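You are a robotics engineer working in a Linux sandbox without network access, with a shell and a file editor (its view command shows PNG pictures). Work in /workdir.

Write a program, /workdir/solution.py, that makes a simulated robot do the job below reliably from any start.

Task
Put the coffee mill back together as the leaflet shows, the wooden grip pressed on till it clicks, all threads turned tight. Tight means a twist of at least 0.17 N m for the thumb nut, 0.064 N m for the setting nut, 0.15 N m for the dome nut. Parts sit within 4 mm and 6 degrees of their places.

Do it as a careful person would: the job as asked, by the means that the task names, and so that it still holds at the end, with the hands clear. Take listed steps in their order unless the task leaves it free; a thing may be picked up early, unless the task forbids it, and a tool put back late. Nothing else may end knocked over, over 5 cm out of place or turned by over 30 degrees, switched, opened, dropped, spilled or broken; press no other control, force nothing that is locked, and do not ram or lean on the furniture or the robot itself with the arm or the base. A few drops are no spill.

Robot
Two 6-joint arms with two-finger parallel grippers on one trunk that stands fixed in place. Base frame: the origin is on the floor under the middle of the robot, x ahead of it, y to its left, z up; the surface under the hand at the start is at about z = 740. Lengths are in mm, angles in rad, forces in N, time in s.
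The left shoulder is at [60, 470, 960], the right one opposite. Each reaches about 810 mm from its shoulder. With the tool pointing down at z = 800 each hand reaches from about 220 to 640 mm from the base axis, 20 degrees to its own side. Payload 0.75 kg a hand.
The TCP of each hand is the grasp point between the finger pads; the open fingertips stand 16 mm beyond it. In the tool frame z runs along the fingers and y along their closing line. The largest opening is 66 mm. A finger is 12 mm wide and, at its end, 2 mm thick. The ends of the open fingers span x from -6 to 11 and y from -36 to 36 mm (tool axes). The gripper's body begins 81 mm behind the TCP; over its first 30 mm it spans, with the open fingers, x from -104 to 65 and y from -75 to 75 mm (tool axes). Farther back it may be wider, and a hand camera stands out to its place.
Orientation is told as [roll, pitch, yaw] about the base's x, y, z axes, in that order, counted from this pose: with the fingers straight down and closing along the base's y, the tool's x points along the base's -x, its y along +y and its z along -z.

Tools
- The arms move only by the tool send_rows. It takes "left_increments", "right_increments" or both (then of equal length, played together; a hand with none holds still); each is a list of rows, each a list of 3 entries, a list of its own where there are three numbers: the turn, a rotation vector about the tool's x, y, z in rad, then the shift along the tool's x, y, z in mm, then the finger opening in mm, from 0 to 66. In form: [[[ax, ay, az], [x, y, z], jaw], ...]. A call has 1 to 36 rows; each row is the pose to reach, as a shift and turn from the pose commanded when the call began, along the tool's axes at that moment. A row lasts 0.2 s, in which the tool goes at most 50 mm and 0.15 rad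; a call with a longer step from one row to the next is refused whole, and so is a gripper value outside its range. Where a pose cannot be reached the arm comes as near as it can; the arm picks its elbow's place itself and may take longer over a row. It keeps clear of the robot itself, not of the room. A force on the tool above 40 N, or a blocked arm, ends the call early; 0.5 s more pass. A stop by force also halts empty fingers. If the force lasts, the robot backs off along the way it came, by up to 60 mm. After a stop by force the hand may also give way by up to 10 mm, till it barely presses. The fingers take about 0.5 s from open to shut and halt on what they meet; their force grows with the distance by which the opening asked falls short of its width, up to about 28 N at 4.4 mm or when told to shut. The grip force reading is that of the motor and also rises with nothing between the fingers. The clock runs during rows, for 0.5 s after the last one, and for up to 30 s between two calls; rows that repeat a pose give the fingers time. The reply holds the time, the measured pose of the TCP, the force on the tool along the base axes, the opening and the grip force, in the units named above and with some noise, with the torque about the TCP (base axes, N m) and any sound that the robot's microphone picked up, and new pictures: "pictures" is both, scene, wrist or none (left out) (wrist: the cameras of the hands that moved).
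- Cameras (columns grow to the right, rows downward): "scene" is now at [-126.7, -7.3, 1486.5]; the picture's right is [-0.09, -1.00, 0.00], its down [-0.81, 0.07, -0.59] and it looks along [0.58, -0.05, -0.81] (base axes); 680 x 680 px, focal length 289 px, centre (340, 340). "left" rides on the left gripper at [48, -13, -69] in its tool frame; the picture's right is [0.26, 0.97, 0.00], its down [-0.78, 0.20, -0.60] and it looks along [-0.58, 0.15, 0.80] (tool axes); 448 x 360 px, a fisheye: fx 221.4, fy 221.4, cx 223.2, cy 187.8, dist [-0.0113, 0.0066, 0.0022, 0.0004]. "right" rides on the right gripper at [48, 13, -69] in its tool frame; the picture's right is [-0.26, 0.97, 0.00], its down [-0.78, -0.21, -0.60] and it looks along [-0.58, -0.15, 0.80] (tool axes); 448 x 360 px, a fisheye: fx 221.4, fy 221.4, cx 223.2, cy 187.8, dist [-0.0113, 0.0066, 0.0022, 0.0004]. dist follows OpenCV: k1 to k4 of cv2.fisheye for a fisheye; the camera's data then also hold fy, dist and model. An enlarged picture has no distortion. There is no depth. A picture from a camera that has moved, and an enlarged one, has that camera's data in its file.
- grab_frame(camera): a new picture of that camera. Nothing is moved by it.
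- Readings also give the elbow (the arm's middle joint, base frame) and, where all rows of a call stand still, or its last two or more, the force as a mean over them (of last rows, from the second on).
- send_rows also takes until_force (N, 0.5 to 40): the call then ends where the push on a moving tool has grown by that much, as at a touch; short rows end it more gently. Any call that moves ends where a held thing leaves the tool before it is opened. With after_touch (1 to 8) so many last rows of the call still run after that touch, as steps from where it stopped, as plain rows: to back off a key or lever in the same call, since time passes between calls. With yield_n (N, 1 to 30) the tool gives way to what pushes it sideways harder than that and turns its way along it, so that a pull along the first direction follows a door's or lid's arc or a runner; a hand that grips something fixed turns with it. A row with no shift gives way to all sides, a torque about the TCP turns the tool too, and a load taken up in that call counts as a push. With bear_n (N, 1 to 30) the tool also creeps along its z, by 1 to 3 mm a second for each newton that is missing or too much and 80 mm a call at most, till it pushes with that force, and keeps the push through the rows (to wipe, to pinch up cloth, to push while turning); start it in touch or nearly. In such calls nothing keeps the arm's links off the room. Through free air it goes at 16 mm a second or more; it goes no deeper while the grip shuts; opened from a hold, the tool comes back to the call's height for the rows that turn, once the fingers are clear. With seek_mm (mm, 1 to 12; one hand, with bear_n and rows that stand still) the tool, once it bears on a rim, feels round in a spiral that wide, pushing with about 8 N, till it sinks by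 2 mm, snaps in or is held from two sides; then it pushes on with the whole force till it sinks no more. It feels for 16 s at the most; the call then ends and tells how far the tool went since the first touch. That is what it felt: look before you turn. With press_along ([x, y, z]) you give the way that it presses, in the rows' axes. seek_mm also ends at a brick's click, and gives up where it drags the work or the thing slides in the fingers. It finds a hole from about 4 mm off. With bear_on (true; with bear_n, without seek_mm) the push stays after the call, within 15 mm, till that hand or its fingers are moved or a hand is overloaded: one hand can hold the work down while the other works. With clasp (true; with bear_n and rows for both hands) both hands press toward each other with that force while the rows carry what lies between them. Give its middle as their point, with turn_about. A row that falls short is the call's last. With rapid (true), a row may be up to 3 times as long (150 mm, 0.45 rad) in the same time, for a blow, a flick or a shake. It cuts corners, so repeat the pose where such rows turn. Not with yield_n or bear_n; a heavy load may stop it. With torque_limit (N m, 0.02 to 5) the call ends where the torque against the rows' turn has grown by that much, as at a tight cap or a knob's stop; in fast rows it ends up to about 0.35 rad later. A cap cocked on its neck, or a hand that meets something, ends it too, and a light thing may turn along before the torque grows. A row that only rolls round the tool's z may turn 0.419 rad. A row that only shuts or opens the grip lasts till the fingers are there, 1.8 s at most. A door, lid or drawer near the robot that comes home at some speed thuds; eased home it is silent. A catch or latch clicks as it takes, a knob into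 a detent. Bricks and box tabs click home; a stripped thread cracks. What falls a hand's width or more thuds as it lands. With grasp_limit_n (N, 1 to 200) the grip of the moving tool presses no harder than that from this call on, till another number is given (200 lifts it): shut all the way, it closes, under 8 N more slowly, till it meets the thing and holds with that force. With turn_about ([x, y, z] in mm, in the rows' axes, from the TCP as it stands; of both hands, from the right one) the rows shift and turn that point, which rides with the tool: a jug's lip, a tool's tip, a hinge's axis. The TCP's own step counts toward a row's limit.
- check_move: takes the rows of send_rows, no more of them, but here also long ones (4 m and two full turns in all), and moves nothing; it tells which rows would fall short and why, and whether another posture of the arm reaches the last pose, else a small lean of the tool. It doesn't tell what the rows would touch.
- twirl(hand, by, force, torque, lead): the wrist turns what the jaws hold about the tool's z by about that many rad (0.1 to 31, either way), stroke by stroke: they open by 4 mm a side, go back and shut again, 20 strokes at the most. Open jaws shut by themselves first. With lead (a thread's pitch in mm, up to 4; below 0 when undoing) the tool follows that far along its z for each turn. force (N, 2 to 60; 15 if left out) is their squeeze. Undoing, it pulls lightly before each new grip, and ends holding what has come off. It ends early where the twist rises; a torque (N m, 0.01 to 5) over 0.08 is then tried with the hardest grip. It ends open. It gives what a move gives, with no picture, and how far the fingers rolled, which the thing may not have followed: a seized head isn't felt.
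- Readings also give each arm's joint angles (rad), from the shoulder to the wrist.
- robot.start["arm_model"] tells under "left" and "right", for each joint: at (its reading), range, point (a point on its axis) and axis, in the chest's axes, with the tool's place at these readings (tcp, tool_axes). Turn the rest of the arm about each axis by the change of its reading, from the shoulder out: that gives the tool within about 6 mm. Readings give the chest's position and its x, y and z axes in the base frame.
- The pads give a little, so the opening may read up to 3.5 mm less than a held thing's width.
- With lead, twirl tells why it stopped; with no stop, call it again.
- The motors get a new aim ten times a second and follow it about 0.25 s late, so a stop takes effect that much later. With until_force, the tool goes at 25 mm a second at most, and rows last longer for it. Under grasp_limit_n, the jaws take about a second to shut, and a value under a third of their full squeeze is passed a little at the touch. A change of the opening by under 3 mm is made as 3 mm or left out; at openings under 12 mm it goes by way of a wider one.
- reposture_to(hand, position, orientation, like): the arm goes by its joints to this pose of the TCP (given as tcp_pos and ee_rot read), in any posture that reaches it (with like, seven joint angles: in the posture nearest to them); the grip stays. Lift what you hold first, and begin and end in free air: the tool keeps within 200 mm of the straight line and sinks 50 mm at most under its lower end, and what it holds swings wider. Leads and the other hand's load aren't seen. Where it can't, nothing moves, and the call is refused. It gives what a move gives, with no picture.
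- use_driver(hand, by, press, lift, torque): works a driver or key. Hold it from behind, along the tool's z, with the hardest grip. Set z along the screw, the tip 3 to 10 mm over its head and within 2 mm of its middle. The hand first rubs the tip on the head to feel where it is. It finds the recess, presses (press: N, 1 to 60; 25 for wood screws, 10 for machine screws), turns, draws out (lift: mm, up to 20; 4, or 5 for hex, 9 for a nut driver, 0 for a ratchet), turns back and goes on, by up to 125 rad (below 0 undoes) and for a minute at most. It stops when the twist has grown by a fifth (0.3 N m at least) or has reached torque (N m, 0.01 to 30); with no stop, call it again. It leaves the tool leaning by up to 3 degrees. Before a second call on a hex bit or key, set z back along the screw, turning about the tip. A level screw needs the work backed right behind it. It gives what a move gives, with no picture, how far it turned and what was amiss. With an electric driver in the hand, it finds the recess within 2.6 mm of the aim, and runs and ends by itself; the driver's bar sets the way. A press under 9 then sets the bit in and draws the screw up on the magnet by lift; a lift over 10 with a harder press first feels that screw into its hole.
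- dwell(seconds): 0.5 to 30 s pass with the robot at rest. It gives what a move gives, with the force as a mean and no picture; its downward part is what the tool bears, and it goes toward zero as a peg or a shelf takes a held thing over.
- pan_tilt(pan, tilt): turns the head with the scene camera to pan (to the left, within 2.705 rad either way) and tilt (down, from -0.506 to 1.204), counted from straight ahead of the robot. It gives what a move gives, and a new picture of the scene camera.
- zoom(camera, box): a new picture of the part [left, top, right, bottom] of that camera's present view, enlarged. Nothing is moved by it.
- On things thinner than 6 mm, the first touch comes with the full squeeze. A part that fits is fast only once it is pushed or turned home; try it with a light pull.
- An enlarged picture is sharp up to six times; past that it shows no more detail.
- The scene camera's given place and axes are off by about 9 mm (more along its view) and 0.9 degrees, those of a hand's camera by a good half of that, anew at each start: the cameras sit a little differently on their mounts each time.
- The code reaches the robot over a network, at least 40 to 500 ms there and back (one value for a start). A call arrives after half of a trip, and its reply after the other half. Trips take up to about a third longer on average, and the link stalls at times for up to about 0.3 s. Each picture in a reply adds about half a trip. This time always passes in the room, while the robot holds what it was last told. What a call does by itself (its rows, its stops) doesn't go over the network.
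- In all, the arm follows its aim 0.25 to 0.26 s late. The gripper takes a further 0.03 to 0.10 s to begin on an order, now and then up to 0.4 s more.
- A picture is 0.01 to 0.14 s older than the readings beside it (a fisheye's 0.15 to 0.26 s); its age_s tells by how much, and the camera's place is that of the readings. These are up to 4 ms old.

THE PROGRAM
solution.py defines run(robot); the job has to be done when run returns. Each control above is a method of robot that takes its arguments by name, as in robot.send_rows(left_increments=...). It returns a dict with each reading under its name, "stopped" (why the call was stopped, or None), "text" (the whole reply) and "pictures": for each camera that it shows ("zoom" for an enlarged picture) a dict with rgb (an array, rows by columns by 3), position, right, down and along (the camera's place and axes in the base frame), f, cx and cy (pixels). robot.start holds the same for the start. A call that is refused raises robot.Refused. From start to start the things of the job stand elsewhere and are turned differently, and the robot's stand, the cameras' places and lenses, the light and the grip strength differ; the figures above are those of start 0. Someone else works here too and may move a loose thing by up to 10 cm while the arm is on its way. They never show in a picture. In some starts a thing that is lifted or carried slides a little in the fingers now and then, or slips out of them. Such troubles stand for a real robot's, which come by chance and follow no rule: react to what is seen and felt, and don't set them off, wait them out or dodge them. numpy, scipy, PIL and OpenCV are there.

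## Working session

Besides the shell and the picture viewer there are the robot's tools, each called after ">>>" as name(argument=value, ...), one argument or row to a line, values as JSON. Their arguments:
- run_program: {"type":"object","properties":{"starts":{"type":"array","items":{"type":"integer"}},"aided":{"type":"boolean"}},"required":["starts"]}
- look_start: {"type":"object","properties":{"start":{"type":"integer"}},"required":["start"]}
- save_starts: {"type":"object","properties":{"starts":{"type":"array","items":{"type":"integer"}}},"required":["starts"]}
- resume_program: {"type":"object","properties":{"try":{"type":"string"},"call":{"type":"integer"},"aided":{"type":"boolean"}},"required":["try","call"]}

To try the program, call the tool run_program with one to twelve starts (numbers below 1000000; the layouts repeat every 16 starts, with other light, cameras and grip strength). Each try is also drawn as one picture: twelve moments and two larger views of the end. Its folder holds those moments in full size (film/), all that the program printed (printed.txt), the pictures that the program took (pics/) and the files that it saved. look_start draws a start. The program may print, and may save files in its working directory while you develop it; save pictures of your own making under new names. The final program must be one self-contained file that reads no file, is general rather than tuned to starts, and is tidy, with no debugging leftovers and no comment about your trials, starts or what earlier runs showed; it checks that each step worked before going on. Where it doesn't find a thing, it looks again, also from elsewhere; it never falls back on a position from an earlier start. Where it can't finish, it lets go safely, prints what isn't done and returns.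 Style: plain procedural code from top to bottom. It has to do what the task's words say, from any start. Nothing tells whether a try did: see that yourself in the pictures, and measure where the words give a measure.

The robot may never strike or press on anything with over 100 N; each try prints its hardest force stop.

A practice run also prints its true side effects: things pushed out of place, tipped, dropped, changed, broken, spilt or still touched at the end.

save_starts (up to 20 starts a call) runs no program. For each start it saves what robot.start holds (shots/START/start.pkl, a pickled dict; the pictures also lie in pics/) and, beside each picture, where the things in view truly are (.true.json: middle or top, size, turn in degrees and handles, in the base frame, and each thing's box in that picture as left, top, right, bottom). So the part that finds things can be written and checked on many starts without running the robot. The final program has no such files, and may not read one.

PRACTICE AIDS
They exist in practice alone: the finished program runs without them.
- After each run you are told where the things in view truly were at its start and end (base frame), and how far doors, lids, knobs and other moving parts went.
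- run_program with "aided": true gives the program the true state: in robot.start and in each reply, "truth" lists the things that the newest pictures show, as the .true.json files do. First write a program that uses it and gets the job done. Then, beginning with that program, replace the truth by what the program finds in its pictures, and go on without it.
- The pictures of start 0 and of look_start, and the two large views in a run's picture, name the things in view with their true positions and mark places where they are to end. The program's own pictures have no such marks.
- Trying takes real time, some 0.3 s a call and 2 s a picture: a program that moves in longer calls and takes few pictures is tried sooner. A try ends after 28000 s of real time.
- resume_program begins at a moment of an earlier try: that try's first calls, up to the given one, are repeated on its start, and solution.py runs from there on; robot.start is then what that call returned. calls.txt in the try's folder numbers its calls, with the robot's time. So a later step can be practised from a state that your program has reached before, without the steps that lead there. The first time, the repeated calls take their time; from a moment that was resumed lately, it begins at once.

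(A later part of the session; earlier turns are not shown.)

```bash
cd /workdir; cat src/8_job.py src/9_dev.py
```

```text
# ---------------------------------------------------------------- the leaflet's steps

BESIDE = [(0, 0), (.9, 0), (-.9, 0), (0, .9), (0, -.9), (1.1, 1.1), (-1.1, -1.1), (1.1, -1.1), (-1.1, 1.1)]
TRAY_IN_HAND = flat(-50, 0, 12)  # as far as the tray goes into the case with the fingers on it
TRAY_TILTS = (35, 43)
CRANK_YAW = 28  # at which the crank points at the right arm
FREE_TURNS = {'thumb': 5.3, 'setting': 5.4, 'dome': 4.4}  # of each nut, till it is just short of its seat


def tilts_for(name):
    return {'dome': (0, 0), 'tray': TRAY_TILTS}.get(name, ANY_TILT)


def clears_base(spot):
    """Whether the robot, which goes by its readings, lets the right gripper pass its base plate with the tray."""
    return apply(forward('right', angles_for('right', spot @ aim([-75, 0, 45], 0, 43))), [0, 0, -92])[0] > 267


def bring_case():
    """Clears a place near the robot and stands the case there, with its front toward the right arm."""
    fixed = cKDTree(np.vstack([dots_of(name)[:, :2] for name in ('rest 2', 'bridge', 'crank')]))
    yaw = next((yaw for yaw in range(90, 100, 2) if clears_base(flat(262, 0, TABLE, yaw))), 100)
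    spots = [flat(262, y, TABLE, yaw) for y in range(0, 50, 8)]
    WORK['spot'] = max(spots, key=lambda spot: min(40, fixed.query(dots_of('case', spot)[:, :2])[0].min()))
    WORK['reserved'] = [dots_of(name, WORK['spot'] @ SEATS[name]) for name in ('case', 'board')]
    for name in sorted(SEATS, key=lambda name: name == 'tray'):
        goal = WORK['spot'] @ (TRAY_IN_HAND if name == 'tray' else SEATS[name])
        for _ in range(4):
            if name not in ('case', 'bridge', 'crank') and in_the_way(name, THINGS[name]):
                put_aside(name, goal, tilts_for(name))
    WORK['reserved'] = []
    hand, end = grasp('case', WORK['spot'])
    start, others = THINGS['case'], cKDTree(obstacles('case'))
    shifts = [step for step in grid(range(-120, 1, 8), span(48, 8), [0])
              if norm((start[:3, 3] + step - SHOULDERS[hand])[:2]) < 672]
    nearer = max(shifts, key=lambda step: min(15, others.query(dots_of('case')[::5] + step)[0].min()) - norm(step) / 20)
    move(hand, frame(nearer + [0, 0, 20]) @ tool(hand))  # at full stretch the arm is too weak to lift it
    for _ in range(2):
        learn_lag(hand)
        move(hand, raised(tool(hand), 25))
    learn_lag(hand)
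    set_down(hand, end)


def entry_of(name, yaw):
    """The pose in which a part meets what it goes onto."""
    host, _, height, _ = ENTRIES[kind_of(name)]
    seat = raised(seat_of(name, yaw), height)
    if host == 'crank':
        return frame(apply(THINGS[host], [0, -80.2, 21]), aligned(seat, THINGS[host][:3, 2])[:3, :3])
    if host != 'case':
        seat[:2, 3] = apply(THINGS[host], [0, 0, DOTS[host][:, 2].max()])[:2]
    return aligned(seat)


def slip_down(hand, pose, depth, point):
    """Lets a threaded part sink along its rod; where it catches on a shoulder, lifts it a little and tries beside."""
    for x, y in BESIDE:
        beside = frame([x, y, 0]) @ pose
        if x or y:
            caught = tool(hand)[2, 3] - pose[2, 3]
            press(hand, 0)
            move(hand, raised(beside, caught + 9), 5)
            move(hand, raised(beside, caught + 5), 5, settle=False)
        if glide(hand, beside, depth, point, 2):
            return True
    return False


def take_aim(hand, name, yaw):
    """Brings the held part over the mill, looks at both, and gives the tool's pose in which they meet."""
    arm, (host, hover, height, _) = ARMS[hand], ENTRIES[kind_of(name)]
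    entry = entry_of(name, yaw)
    pose, marks = raised(entry, hover - height) @ arm['grip'], [entry[:3, 3]]
    rods = [host] if 'bridge' in BUILT else []
    if name == 'bridge':
        marks, rods = [*marks, *marks, *apply(THINGS['case'], [(0, -50, 143), (0, 50, 143)])], ['case', 'spindle']
    travel(hand, pose if name == 'board' else vantage(hand, pose, np.array(marks)), 30)
    learn_lag(hand)
    if locate_load(hand) > (5 if name == 'dome' else 9):
        raise Mishap(f'the {name} has tipped in the fingers')
    if name != 'board':
        locate_mill(hand_view(hand, entry[:3, 3] - [0, 0, 15], 50), rods)
    return entry_of(name, yaw) @ arm['grip']


def lower_on(hand, name, yaw):
    """Lowers the held part onto the mill as far as it goes freely."""
    host, hover, height, last = ENTRIES[kind_of(name)]
    for x, y in BESIDE[:1] + BESIDE:
        pose = frame([x, y, 0]) @ take_aim(hand, name, yaw)
        point = inv(ARMS[hand]['grip'])[:3, 3]
        move_exactly(hand, raised(pose, hover - height - 4))
        move(hand, raised(pose, 11), 6, settle=False)
        if glide(hand, pose, min(4, height - last), point, force=3):
            if name == 'bridge':  # on the spindle now, it has yet to meet the studs
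                slip_down(hand, pose, 25, point)
                pose[:2, 3] += seat_of(name)[:2, 3] - apply(pose, point)[:2]
            if slip_down(hand, pose, height - last, point):
                return
        press(hand, 0)
        move(hand, raised(pose, hover - height))
    raise Mishap(f'the {name} does not go onto the {host}')


def put_on(name):
    """Fetches a part and lowers it onto the mill. Gives the hand, which still holds it."""
    hand, end = grasp(name, raised(seat_of(name), ENTRIES[kind_of(name)][3]), tilts_for(name))
    move(hand, raised(tool(hand), 40), 10)
    if name == 'dome':  # with the wrist wound back for a first stroke
        end = end @ flat(yaw=np.degrees(angles_for(hand, end @ ARMS[hand]['grip'])[5] + 2.3))
    lower_on(hand, name, yaw_of(end))
    return hand


def check_seated(hand, name, lowest, highest):
    """Looks, from several sides if need be, whether a part that was let go sits within these heights over its seat."""
    BUILT.append(name)
    place, yaw = tool(hand), yaw_of(THINGS[name])
    shifts = grid(span(2.5, .5), span(2.5, .5), np.arange(lowest, highest + .1, .5))
    for aside in ([0, 0, 0], [-20, 0, -20], [0, 30, -20], [0, -30, -20]):
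        if any(aside):
            ARMS[hand]['jaw'] = 66
            travel(hand, place @ frame(aside))
        THINGS[name] = seat_of(name, yaw)
        seen = locate_mill(hand_view(hand, dots_of(name).mean(0), 65), [name], shifts)[name]
        if seen['score'] > .5 and lowest - 2 < (inv(seat_of(name)) @ seen['pose'])[2, 3] < highest + 2:
            return
    BUILT.remove(name)
    WORK['strays'].append(name)
    raise Mishap(f'the {name} does not sit in its place')


def add(name):
    hand = put_on(name)
    let_go(hand, max(50, ENTRIES[name][2] + 20))
    check_seated(hand, name, 0, 7 * (name == 'grip'))


def add_board():
    """The held board hides the studs, so the hand looks at them beforehand, from where it will be."""
    hand, grip, _, end = way_for('board', seat_of('board'), ANY_TILT)
    park(other(hand))
    ARMS[hand]['jaw'] = 66
    travel(hand, raised(end, ENTRIES['board'][1]) @ grip @ frame([0, 0, -20]))
    locate_mill(hand_view(hand))
    locate_mill(hand_view(hand, THINGS['case'][:3, 3] + [0, 0, 115], 70))
    add('board')


def start_tray(hand):
    """Brings the tray's far end into its slot. A tray that misses the slot shows by pushing the case along."""
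    for y, z in 2 * np.array(BESIDE[:1] + BESIDE[:5]):
        travel(hand, THINGS['case'] @ flat(-145, 0, 30) @ ARMS[hand]['grip'], 30)
        learn_lag(hand)
        locate_load(hand)
        locate_mill(hand_view(hand))
        slot = aligned(THINGS['case']) @ flat(0, y, TRAY_IN_HAND[2, 3] + z)
        for x in (-135, -124, -106):
            move_exactly(hand, slot @ flat(x) @ ARMS[hand]['grip'], 5)
        if succeeds(locate_mill, hand_view(hand)) and (inv(slot) @ THINGS['case'])[0, 3] < 6:
            return slot
        move(hand, slot @ flat(-145) @ ARMS[hand]['grip'])
    raise Mishap('the tray does not go into its slot')


def add_tray():
    hand, _ = grasp('tray', THINGS['case'] @ TRAY_IN_HAND, TRAY_TILTS)
    move(hand, raised(tool(hand), 40), 10)
    slot = start_tray(hand)
    for x in (-80, TRAY_IN_HAND[0, 3]):
        move_exactly(hand, slot @ flat(x) @ ARMS[hand]['grip'], 5)
    let_go(hand, 0)
    BUILT.append('tray')
    THINGS['tray'] = seat_of('tray') @ flat(-37.5)
    move(hand, frame(-45 * THINGS['case'][:3, 0]) @ tool(hand))


def shut_tray():
    """Pushes the tray home by its knob, swaying it so that its front plate finds the slot."""
    hand, knob = 'right', aim([-58.5, 0, 18.5], 0, 43) @ frame([-3, 0, -9])
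    for _ in range(5):
        travel(hand, THINGS['case'] @ aim([-112, 0, 85], 0, 15))
        short = -(inv(seat_of('tray')) @ THINGS['tray'])[0, 3]
        shifts = grid(np.arange(short - 58, short + 4, .7), span(5, 1), [0]) @ THINGS['case'][:3, :3].T
        seen = locate_mill(hand_view(hand, apply(THINGS['case'], [-70, 0, 35]), 65), ['tray'], shifts)['tray']
        start, short = THINGS['tray'] @ knob, -(inv(seat_of('tray')) @ THINGS['tray'])[0, 3]
        if seen['score'] < .5:
            continue
        if short < 1.8:
            return
        ARMS[hand]['jaw'] = 32
        move(hand, frame(THINGS['case'][:3, :3] @ [-25, 0, 15]) @ start, 12)
        move_exactly(hand, start, 6)
        set_jaw(hand, 0)
        home = seat_of('tray') @ knob
        ways = [[-min(short, 9), 0, 0]] + [[x, 2.5 * (-1) ** i, 0] for i, x in enumerate(np.linspace(-6, 2, 7))]
        for way in ways + [[3, 0, 0]]:
            move(hand, frame(THINGS['case'][:3, :3] @ way) @ home, 4, settle=False)
        press(hand, 0)
        set_jaw(hand, 60)
        THINGS['tray'] = seat_of('tray')
        move(hand, frame(THINGS['case'][:3, :3] @ [-35, 0, 15]) @ home)
    raise Mishap('the tray does not shut')


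def nut_grip(hand, name):
    """The tool's pose upright over a nut, with the fingers on two flats and the wrist wound back as far as it goes."""
    flats = FLATS[kind_of(name)]
    poses = [aim(apply(THINGS[name], [0, 0, 7]) + [0, 0, 11.5], yaw)
             for yaw in all_round(flats, yaw_of(THINGS[name]) + 180 / flats - 90)]
    return min(poses, key=lambda pose: abs(angles_for(hand, pose)[5] + 2.3))


def locate_nut(hand, name):
    locate_mill(hand_view(hand, THINGS[name][:3, 3], 45), [name], grid(span(2.5, .5), span(2.5, .5), span(4, .5)))
    return (inv(THINGS['bridge']) @ THINGS[name] + SEATS['bridge'] - SEATS[name])[2, 3]


def reach_nut(hand, name):
    """Sets the open fingers round a nut on the mill."""
    park(other(hand))
    ARMS[hand]['jaw'] = GRIPS[kind_of(name)][0][1] + 9
    travel(hand, raised(nut_grip(hand, name), 40))
    locate_nut(hand, name)
    move_exactly(hand, raised(nut_grip(hand, name), 22))
    glide(hand, nut_grip(hand, name), -1, [0, 0, 10], 2)


def centre_camera(hand, name):
    """Looks at a nut from two opposite sides, to find just where the wrist's axis lies in the picture."""
    places = []
    for angle in (np.pi, -np.pi):
        roll(hand, angle)
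        locate_nut(hand, name)
        places.append(apply(THINGS[name], [0, 0, 8]))
    ARMS[hand]['mount'] = frame((places[0] - places[1]) @ tool(hand)[:3, :3] * [.5, .5, 0]) @ ARMS[hand]['mount']


def grip_nut(hand, name):
    """Grips the nut between the fingers anew, for the next stroke. Gives its height above its seat."""
    width = GRIPS[kind_of(name)][0][1]
    press(hand, 0)
    set_jaw(hand, width + 9)
    roll(hand, angles_for(hand, nut_grip(hand, name))[5] - joints(hand)[5])
    height = locate_nut(hand, name)
    pose = nut_grip(hand, name)
    if (np.abs(change_to(pose, tool(hand))[:5]) > [4, 4, 2, .035, .035]).any():
        move_exactly(hand, raised(pose, 7))
        glide(hand, pose, -.7, [0, 0, 10])
    roll(hand, angles_for(hand, pose)[5] - joints(hand)[5])
    trim(hand, pose)
    if abs(set_jaw(hand, 0) - width + 1) > 3:
        raise Mishap(f'the fingers did not close on the {name} nut as they should')
    return height


def turn_nut(hand, name, angle, rate=.4, **options):
    before = joints(hand)[5]
    stopped = roll(hand, min(angle, HIGHEST[5] - before), rate, **options)
    THINGS[name] = THINGS[name] @ flat(yaw=np.degrees(before - joints(hand)[5]))
    WORK['turned'][name] += joints(hand)[5] - before
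    return stopped


def leave_nut(hand, name):
    press(hand, 0)
    set_jaw(hand, GRIPS[kind_of(name)][0][1] + 9)
    move(hand, raised(tool(hand), 45), 10)


def run_down(name, force):
    """Turns a nut down its thread till it nears its seat. The push keeps what it goes onto from turning along."""
    hand = 'left'
    reach_nut(hand, name)
    centre_camera(hand, name)
    for _ in range(16):
        height = grip_nut(hand, name)
        press(hand, force)
        stopped = turn_nut(hand, name, 5.2, torque_limit=.06)
        if height < 3.2 and (stopped or WORK['turned'][name] > 2 * np.pi * FREE_TURNS[kind_of(name)]):
            return leave_nut(hand, name)
    raise Mishap(f'the {name} nut does not run down its thread')


def tighten(name, torque, force):
    """Turns a nut on till it has twice stopped the wrist with the torque, pushing harder with each new grip."""
    hand = 'left'
    reach_nut(hand, name)
    for more in range(8):
        grip_nut(hand, name)
        for angle, rate, limit in ((5.2, .2, .05), (1.4, .04, torque), (1.4, .04, torque)):
            press(hand, force + more)
            if not turn_nut(hand, name, angle, rate, torque_limit=limit):
                break
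        else:
            return leave_nut(hand, name)
    raise Mishap(f'the {name} nut does not come tight')


def add_nut(name):
    hand = put_on(name)
    if name == 'dome':  # it stands on the very tip of the spindle till its thread has caught
        press(hand, 4)
        roll(hand, HIGHEST[5] - joints(hand)[5], .25)
    let_go(hand, 60)
    WORK['turned'][name] = 0
    check_seated(hand, name, 4, 8)


def reach_crank(grip):
    """Brings the right hand level to the crank's end, to a pose given in the crank's frame."""
    park('left')
    ARMS['right']['jaw'] = 66
    travel('right', aligned(THINGS['crank']) @ flat(0, -55) @ grip)
    crank = aligned(locate_crank('right'))
    move_exactly('right', crank @ flat(0, -38) @ grip)
    ARMS['right']['barring'] = True
    move_exactly('right', crank @ grip)
    trim('right', crank @ grip)


def leave_crank():
    ARMS['right']['barring'] = False
    set_jaw('right', 66)
    move('right', tool('right') @ frame([0, 0, -55]))


def bring_crank_round():
    """Turns the spindle on by the dome nut till the crank points at the right arm."""
    for _ in range(6):
        survey()
        angle = np.radians((yaw_of(THINGS['crank']) - CRANK_YAW + 14) % 360 - 14)
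        if angle < .25:
            return
        reach_nut('left', 'dome')
        for share in [1] if angle < 4.4 else [.5, .5]:
            grip_nut('left', 'dome')
            press('left', 4)
            turn_nut('left', 'dome', share * (angle - .05))
        leave_nut('left', 'dome')
    raise Mishap('the crank does not turn with the dome nut')


def tighten_dome():
    """The right hand's fingers stand on both sides of the crank meanwhile, so that the spindle can't turn."""
    bring_crank_round()
    reach_crank(aim([0, -70, 7], 90, 80))
    set_jaw('right', 20)
    tighten('dome', .18, 6)
    leave_crank()


def add_grip():
    bring_crank_round()
    add('grip')


def click_grip_home():
    """Squeezes grip and crank together, since a push from above would lever the spindle over."""
    reach_crank(aim([0, -80.2, 22], 90, 90) @ flat(yaw=90) @ frame([-2.5, 0, -6]))
    home = 42 < set_jaw('right', 0) < 44.5 or 'snap' in ROBOT['now']['text']
    leave_crank()
    if not home:
        raise Mishap('the grip did not click')


def get_ready():
    for hand in ARMS:
        anchor(hand)
    calibrate(find_all())


STEPS = [('finding the parts', get_ready), ('case', bring_case), ('top board', add_board), ('tray', add_tray),
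         ('shutting the tray', shut_tray), ('burr ring', add, 'ring'), ('spindle', add, 'spindle'),
         ('hopper', add, 'hopper'), ('bridge', add, 'bridge'), ('first thumb nut', add_nut, 'thumb'),
         ('running it down', run_down, 'thumb', 8), ('second thumb nut', add_nut, 'thumb 2'),
         ('running it down', run_down, 'thumb 2', 8), ('tightening the second thumb nut', tighten, 'thumb 2', .2, 10),
         ('tightening the first thumb nut', tighten, 'thumb', .2, 10), ('spacer', add, 'spacer'),
         ('setting nut', add_nut, 'setting'), ('running it down', run_down, 'setting', 10),
         ('tightening the setting nut', tighten, 'setting', .066, 15), ('crank', add, 'crank'),
         ('collar', add, 'collar'), ('dome nut', add_nut, 'dome'), ('running it down', run_down, 'dome', 7),
         ('tightening the dome nut', tighten_dome), ('wooden grip', add_grip), ('pressing the grip on', click_grip_home),
         ('clearing the hands', park, *ARMS)]


def recover():
    """After a mishap, empties and parks both hands and finds the mill and the parts that went astray."""
    for hand, arm in ARMS.items():
        if lost_load(hand):
            THINGS[arm['held']] = flat(*tool(hand)[:2, 3], TABLE)
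            WORK['strays'].append(arm['held'])
            arm['held'] = None
        if arm['barring']:
            leave_crank()
        press(hand, 0)
        if arm['held']:
            set_down(hand, arm['origin'])
        set_jaw(hand, max(arm['jaw'], reading(hand, 'width') + 9, 30))
    park(*ARMS)
    for hand in ARMS:
        anchor(hand)
    if 'board' in BUILT:
        survey()
    while WORK['strays']:
        find_again(WORK['strays'][-1])
        WORK['strays'].pop()


def attempt(step, arguments):
    """Tries a step a few times, and tells whether it was done. Either way the hands end empty."""
    for _ in range(4):
        if succeeds(step, *arguments):
            return True
        if not any(succeeds(recover) for _ in range(3)):
            break
    return False


def run(robot):
    ROBOT.update(link=robot, now=robot.start)
    for number, (_, step, *arguments) in enumerate(STEPS):
        if not attempt(step, arguments):
            print('Not done: ' + ', '.join(title for title, *_ in STEPS[number:]) + '.')
            return
    print('The mill is together.')

# ================================================================ development hook
import time as _time, pickle as _pickle, base64 as _b64, traceback as _tb, resource as _res
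np.set_printoptions(precision=1, suppress=True, linewidth=220)
cv2.setNumThreads(1)
_N = {'mill case': 'case', 'grounds tray': 'tray', 'top board': 'board', 'burr ring': 'ring', 'burr spindle': 'spindle', 'red hopper': 'hopper', 'iron bridge': 'bridge', 'white spacer': 'spacer', 'mill crank': 'crank', 'brass collar': 'collar', 'thumb nut': 'thumb', 'setting nut': 'setting', 'dome nut': 'dome', 'wooden grip': 'grip'}
_D = dict(n=0, truth=[], log=[], view=None, fit=None, pic=None)
_G = globals()
def _p(*a): print(f"[{_D['n']} {ROBOT['now'].get('t', 0):.0f}s]", *a, file=_D['f'], flush=True)
def _wrap(name):
    def deco(f):
        if name in _G:
            old = _G[name]; _G[name] = lambda *a, **k: f(old, *a, **k)
    return deco
def _desc(T): return f"{T[:3,3]} az{(np.degrees(np.arctan2(T[1,1],T[0,1]))+90)%360-180:.0f}/t{-np.degrees(np.arcsin(T[2,0])):.0f}"
def _err(name, pose=None):
    pose = THINGS[name] if pose is None else pose; k = kind_of(name); V = SHAPES[k]['corners']
    c = apply(pose, (V.min(0) + V.max(0)) / 2); T = [t for t in _D['truth'] if _N.get(t['name']) == k]
    if not T: return f'{name} {pose[:3,3]} y{yaw_of(pose):.1f} t{tilt_of(pose):.1f}'
    t = min(T, key=lambda t: norm(c - t['centre'])); m = 360 / {**SYMMETRY, **FLATS}.get(k, 1e9)
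    return f"{name} {pose[:3,3]} y{yaw_of(pose):.0f} ERR{c - t['centre']} dy{(yaw_of(pose) - t['yaw'] - 90 + m / 2) % m - m / 2:.1f} t{tilt_of(pose):.1f}/{t.get('tilt')}"
@_wrap('call')
def _(old, control, **k):
    r = old(control, **k); _D['n'] += 1
    if r.get('pictures'): _D['truth'] = r.get('truth') or []
    _D['log'].append((_D['n'], control, {'k': list(k)} | {a: b for a, b in r.items() if a not in ('pictures', 'text') and (a != 'truth' or r.get('pictures'))}))
    news = [l for l in r['text'].split('\n') if l and not l.startswith(('left', 'right', 'chest', 'head', 't:', 'stops so', 'picture')) or 'reach' in l]
    if news and control not in ('zoom', 'grab_frame', 'pan_tilt') or r.get('stopped'): _p('NEWS', control, str(news)[:300])
    return r
@_wrap('fit')
def _(old, views, pieces, *a):
    old(views, pieces, *a); _D['fit'] = views, pieces
def _draw(tag, which=-1):
    if not _D['fit']: return
    views, pieces = _D['fit']; view = views[which]
    keep = {k: v for k, v in view.items() if k in ('f', 'centre', 'dist', 'size')}
    names = {id(s): k for k, s in SHAPES.items()}; names.update({id(FINGERS[s]): f'F{s}' for s in FINGERS}); names.update({id(FINGERTIPS[s]): f'T{s}' for s in FINGERS})
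    pk = lambda shapes: [(names[id(s)], o) for s, o in shapes]
    _pickle.dump(dict(keep, n=view.get('n'), rig=view['rig']['pose'], mount=view['mount'], screens=pk(view['screens']), truth=_D['truth'], before=_D.get('before'),
                      pieces=[dict(t, shapes=pk(t['shapes'])) for t in view.get('shows', pieces)]), open(f"v{_D['n']:04d}_{tag.replace(' ', '')}.pkl", 'wb'))
def _state():
    strip = lambda v: {k: x for k, x in v.items() if k in ('f', 'centre', 'dist', 'size', 'mount')}
    return _pickle.dumps(dict(THINGS=THINGS, BUILT=BUILT, WORK=WORK, n=_D['n'], ARMS={h: {k: strip(v) if k == 'lens' else v for k, v in a.items()} for h, a in ARMS.items()},
                              SCENE={k: strip(v) if k == 'view' else v for k, v in SCENE.items()}, now={k: v for k, v in ROBOT['now'].items() if k.startswith(('left', 'right'))}))
@_wrap('view_of')
def _(old, *a):
    _D['before'] = _state(); return dict(old(*a), n=_D['n'])
@_wrap('search')
def _(old, views, name, *a):
    r = old(views, name, *a); _p('search', name, f'{r[0]:.2f}', None if r[1] is None else _err(name, r[1])); return r
@_wrap('find_mount')
def _(old, hand):
    try: old(hand)
    finally: _p('mount', hand, change_to(ARMS[hand]['mount'], np.eye(4)) * [1, 1, 1, 57, 57, 57], f"{_D['fit'][0][0]['rig']['score']:.2f}"); _draw('mount', 0)
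@_wrap('place_view')
def _(old, hand, view):
    r = old(hand, view); g = view['rig']; _p('place_view', hand, r, f"{g['score']:.2f}/{g['seen']}", change_to(g['pose'], g['guess']) * [1, 1, 1, 57, 57, 57]); _draw('cal'); return r
@_wrap('solve_errors')
def _(old, hand, views):
    old(hand, views); _D['res' + hand] = np.array([change_to(v['rig']['pose'], true_pose(hand, v['joints'])) * [1, 1, 1, 57, 57, 57] for v in views])
@_wrap('calibrate')
def _(old, views):
    old(views)
    for h in ARMS: _p('errors', h, np.degrees(ARMS[h]['errors'][:6]), ARMS[h]['errors'][6:], 'rms', (_D['res' + h] ** 2).mean(0) ** .5 * [1, 1, 1, 10, 10, 10], len(_D['res' + h]))
    _draw('scene', 1)
    if _D['truth']: call('grab_frame', camera='scene')
    for n in THINGS: _p('  ', _err(n))
@_wrap('locate')
def _(old, hand, name, *a):
    before = THINGS[name]; r = old(hand, name, *a); t = _D['fit'][1][0]
    _p('locate', hand, r, f"{t['score']:.2f}/{t['seen']}", 'moved', change_to(t['pose'], before)[:3], _err(name, t['pose'])); _draw('loc_' + name); return r
@_wrap('locate_load')
def _(old, hand):
    arm = ARMS[hand]; name = arm['held']
    try: return old(hand)
    finally:
        t = _D['fit'][1][0]; _p('load', f"{t['score']:.2f}/{t['seen']}", change_to(t['pose'], frame([3, 0, 9])) * [1, 1, 1, 57, 57, 57], _err(name, tool(hand) @ inv(arm['grip']))); _draw('load_' + name)
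@_wrap('locate_mill')
def _(old, view, *a, **k):
    before = THINGS['case']; r = None
    try: r = old(view, *a, **k); return r
    finally:
        _p('mill', change_to(THINGS['case'], before) * [1, 1, 1, 57, 57, 57], ' '.join(f"{n[:3]} {t['score']:.2f}/{t['seen']}" for n, t in r.items()) if r else _D['fit'][1][0]['score']); _draw('mill')
        for n in dict.fromkeys(['case', *(['spindle'] if 'spindle' in BUILT else []), *BUILT[-1:], *(a[0] if a else [])]): _p('   .', _err(n))
@_wrap('take')
def _(old, hand, name, grip, width):
    try: old(hand, name, grip, width)
    finally: _p('take', hand, name, _desc(tool(hand)), 'miss', change_to(inv(THINGS[name] @ grip) @ tool(hand), np.eye(4)) * [1, 1, 1, 57, 57, 57], 'w', reading(hand, 'width'))
@_wrap('let_go')
def _(old, hand, *a):
    _p('let_go', _desc(tool(hand)), 'w', reading(hand, 'width')); old(hand, *a)
@_wrap('send')
def _(old, hand, *a, **k):
    r = old(hand, *a, **k); _D['log'][-1][2].update(hand=hand, cmd=ARMS[hand]['command'].copy(), q=joints(hand)); return r
@_wrap('grip_nut')
def _(old, hand, name, *a):
    r = old(hand, name, *a); _p('grip_nut', f'h={r:.2f}', 'miss', change_to(tool(hand), nut_grip(hand, name)) * [1, 1, 1, 57, 57, 57], 'w', reading(hand, 'width')); return r
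@_wrap('turn_nut')
def _(old, hand, name, *a, **k):
    T = tool(hand); r = old(hand, name, *a, **k); _p('turn', r, f'q6 {joints(hand)[5]:.2f}', tool(hand)[:3, 3] - T[:3, 3], 'Mz', reading(hand, 'moment')[2], 'Fz', reading(hand, 'force')[2], 'w', reading(hand, 'width')); return r
@_wrap('twist')
def _(old, hand):
    r = old(hand); _p('twist', f'{r:.3f}', [e[2][hand + '_moment'][2] for e in _D['log'][-4:]]); return r
@_wrap('centre_camera')
def _(old, hand, *a):
    m = ARMS[hand]['mount']; old(hand, *a); _p('centre', (ARMS[hand]['mount'] - m)[:3, 3])
@_wrap('locate_crank')
def _(old, hand, *a):
    try: return old(hand, *a)
    finally: t = _D['fit'][1][0]; _p('crank', f"{t['score']:.2f}/{t['seen']}", change_to(t['pose'], t['guess']) * [1, 1, 1, 57, 57, 57], _err('crank', t['pose'])); _draw('crank')
@_wrap('vantage')
def _(old, hand, pose, marks):
    r = old(hand, pose, marks); _p('vantage', (r - pose)[:3, 3], _desc(r)); return r
@_wrap('put_aside')
def _(old, name, *a):
    _p('put_aside', name); old(name, *a)
@_wrap('shift')
def _(old, hand, *a, **k):
    old(hand, *a, **k)
    if 'trace' in _D: _D['trace'].append((tool(hand), reading(hand, 'force')[2]))
@_wrap('glide')
def _(old, hand, pose, depth, point, *a, **k):
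    _D['trace'] = [(tool(hand), reading(hand, 'force')[2])]; r = None
    try: r = old(hand, pose, depth, point, *a, **k); return r
    finally:
        E = np.array([np.r_[apply(T, point) - apply(pose, point), f] for T, f in _D.pop('trace')])[-14:].T
        _p('glide', r, depth, *(['\n     x', E[0], '\n     y', E[1], '\n     z', E[2], '\n     F', E[3]] if not r else ['at0', E[:3, np.abs(E[2]).argmin()], 'end', E[:, -1]]))
_oi = Mishap.__init__
def _mi(self, *a):
    _oi(self, *a); _p('MISHAP', *a); _D['mis'] = _D.get('mis', 0) + 1
    if _D['mis'] > 6: raise RuntimeError(a)
Mishap.__init__ = _mi
def _step(i, title, f):
    def g(*a):
        _D.setdefault(f's{i}', None) or _D.update({f's{i}': open(f'state{i}.pkl', 'wb').write(_state())}); _p(f'======== step {i} {title} cpu {_time.process_time():.0f}'); return f(*a)
    return g
_run = run
def run(robot):
    _D['f'] = open('log.txt', 'w'); ROBOT.update(link=robot, now=robot.start)
    STEPS[:] = [(t, _step(i, t, f), *a) for i, (t, f, *a) in enumerate(STEPS)][_FIRST:_LAST + 1]
    if _STATE:
        S = _pickle.loads(_b64.b64decode(_STATE)); THINGS.update(S['THINGS']); BUILT[:] = S['BUILT']; WORK.update(S['WORK']); SCENE.update(S['SCENE']); _D['n'] = S['n']
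        for h in ARMS: ARMS[h].update(S['ARMS'][h])
        for k, v in S['now'].items(): robot.start.setdefault(k, v)
    try: _G.get('_main', _run)(robot)
    except Exception: print(_tb.format_exc()[-100 if _D.get('mis', 0) > 6 else -700:])
    _pickle.dump(_D['log'], open('calls.pkl', 'wb')); open(f'state{_LAST + 1}.pkl', 'wb').write(_state())
    print('calls', _D['n'], 'cpu', round(_time.process_time()), 'MB', _res.getrusage(0).ru_maxrss // 1024)
```

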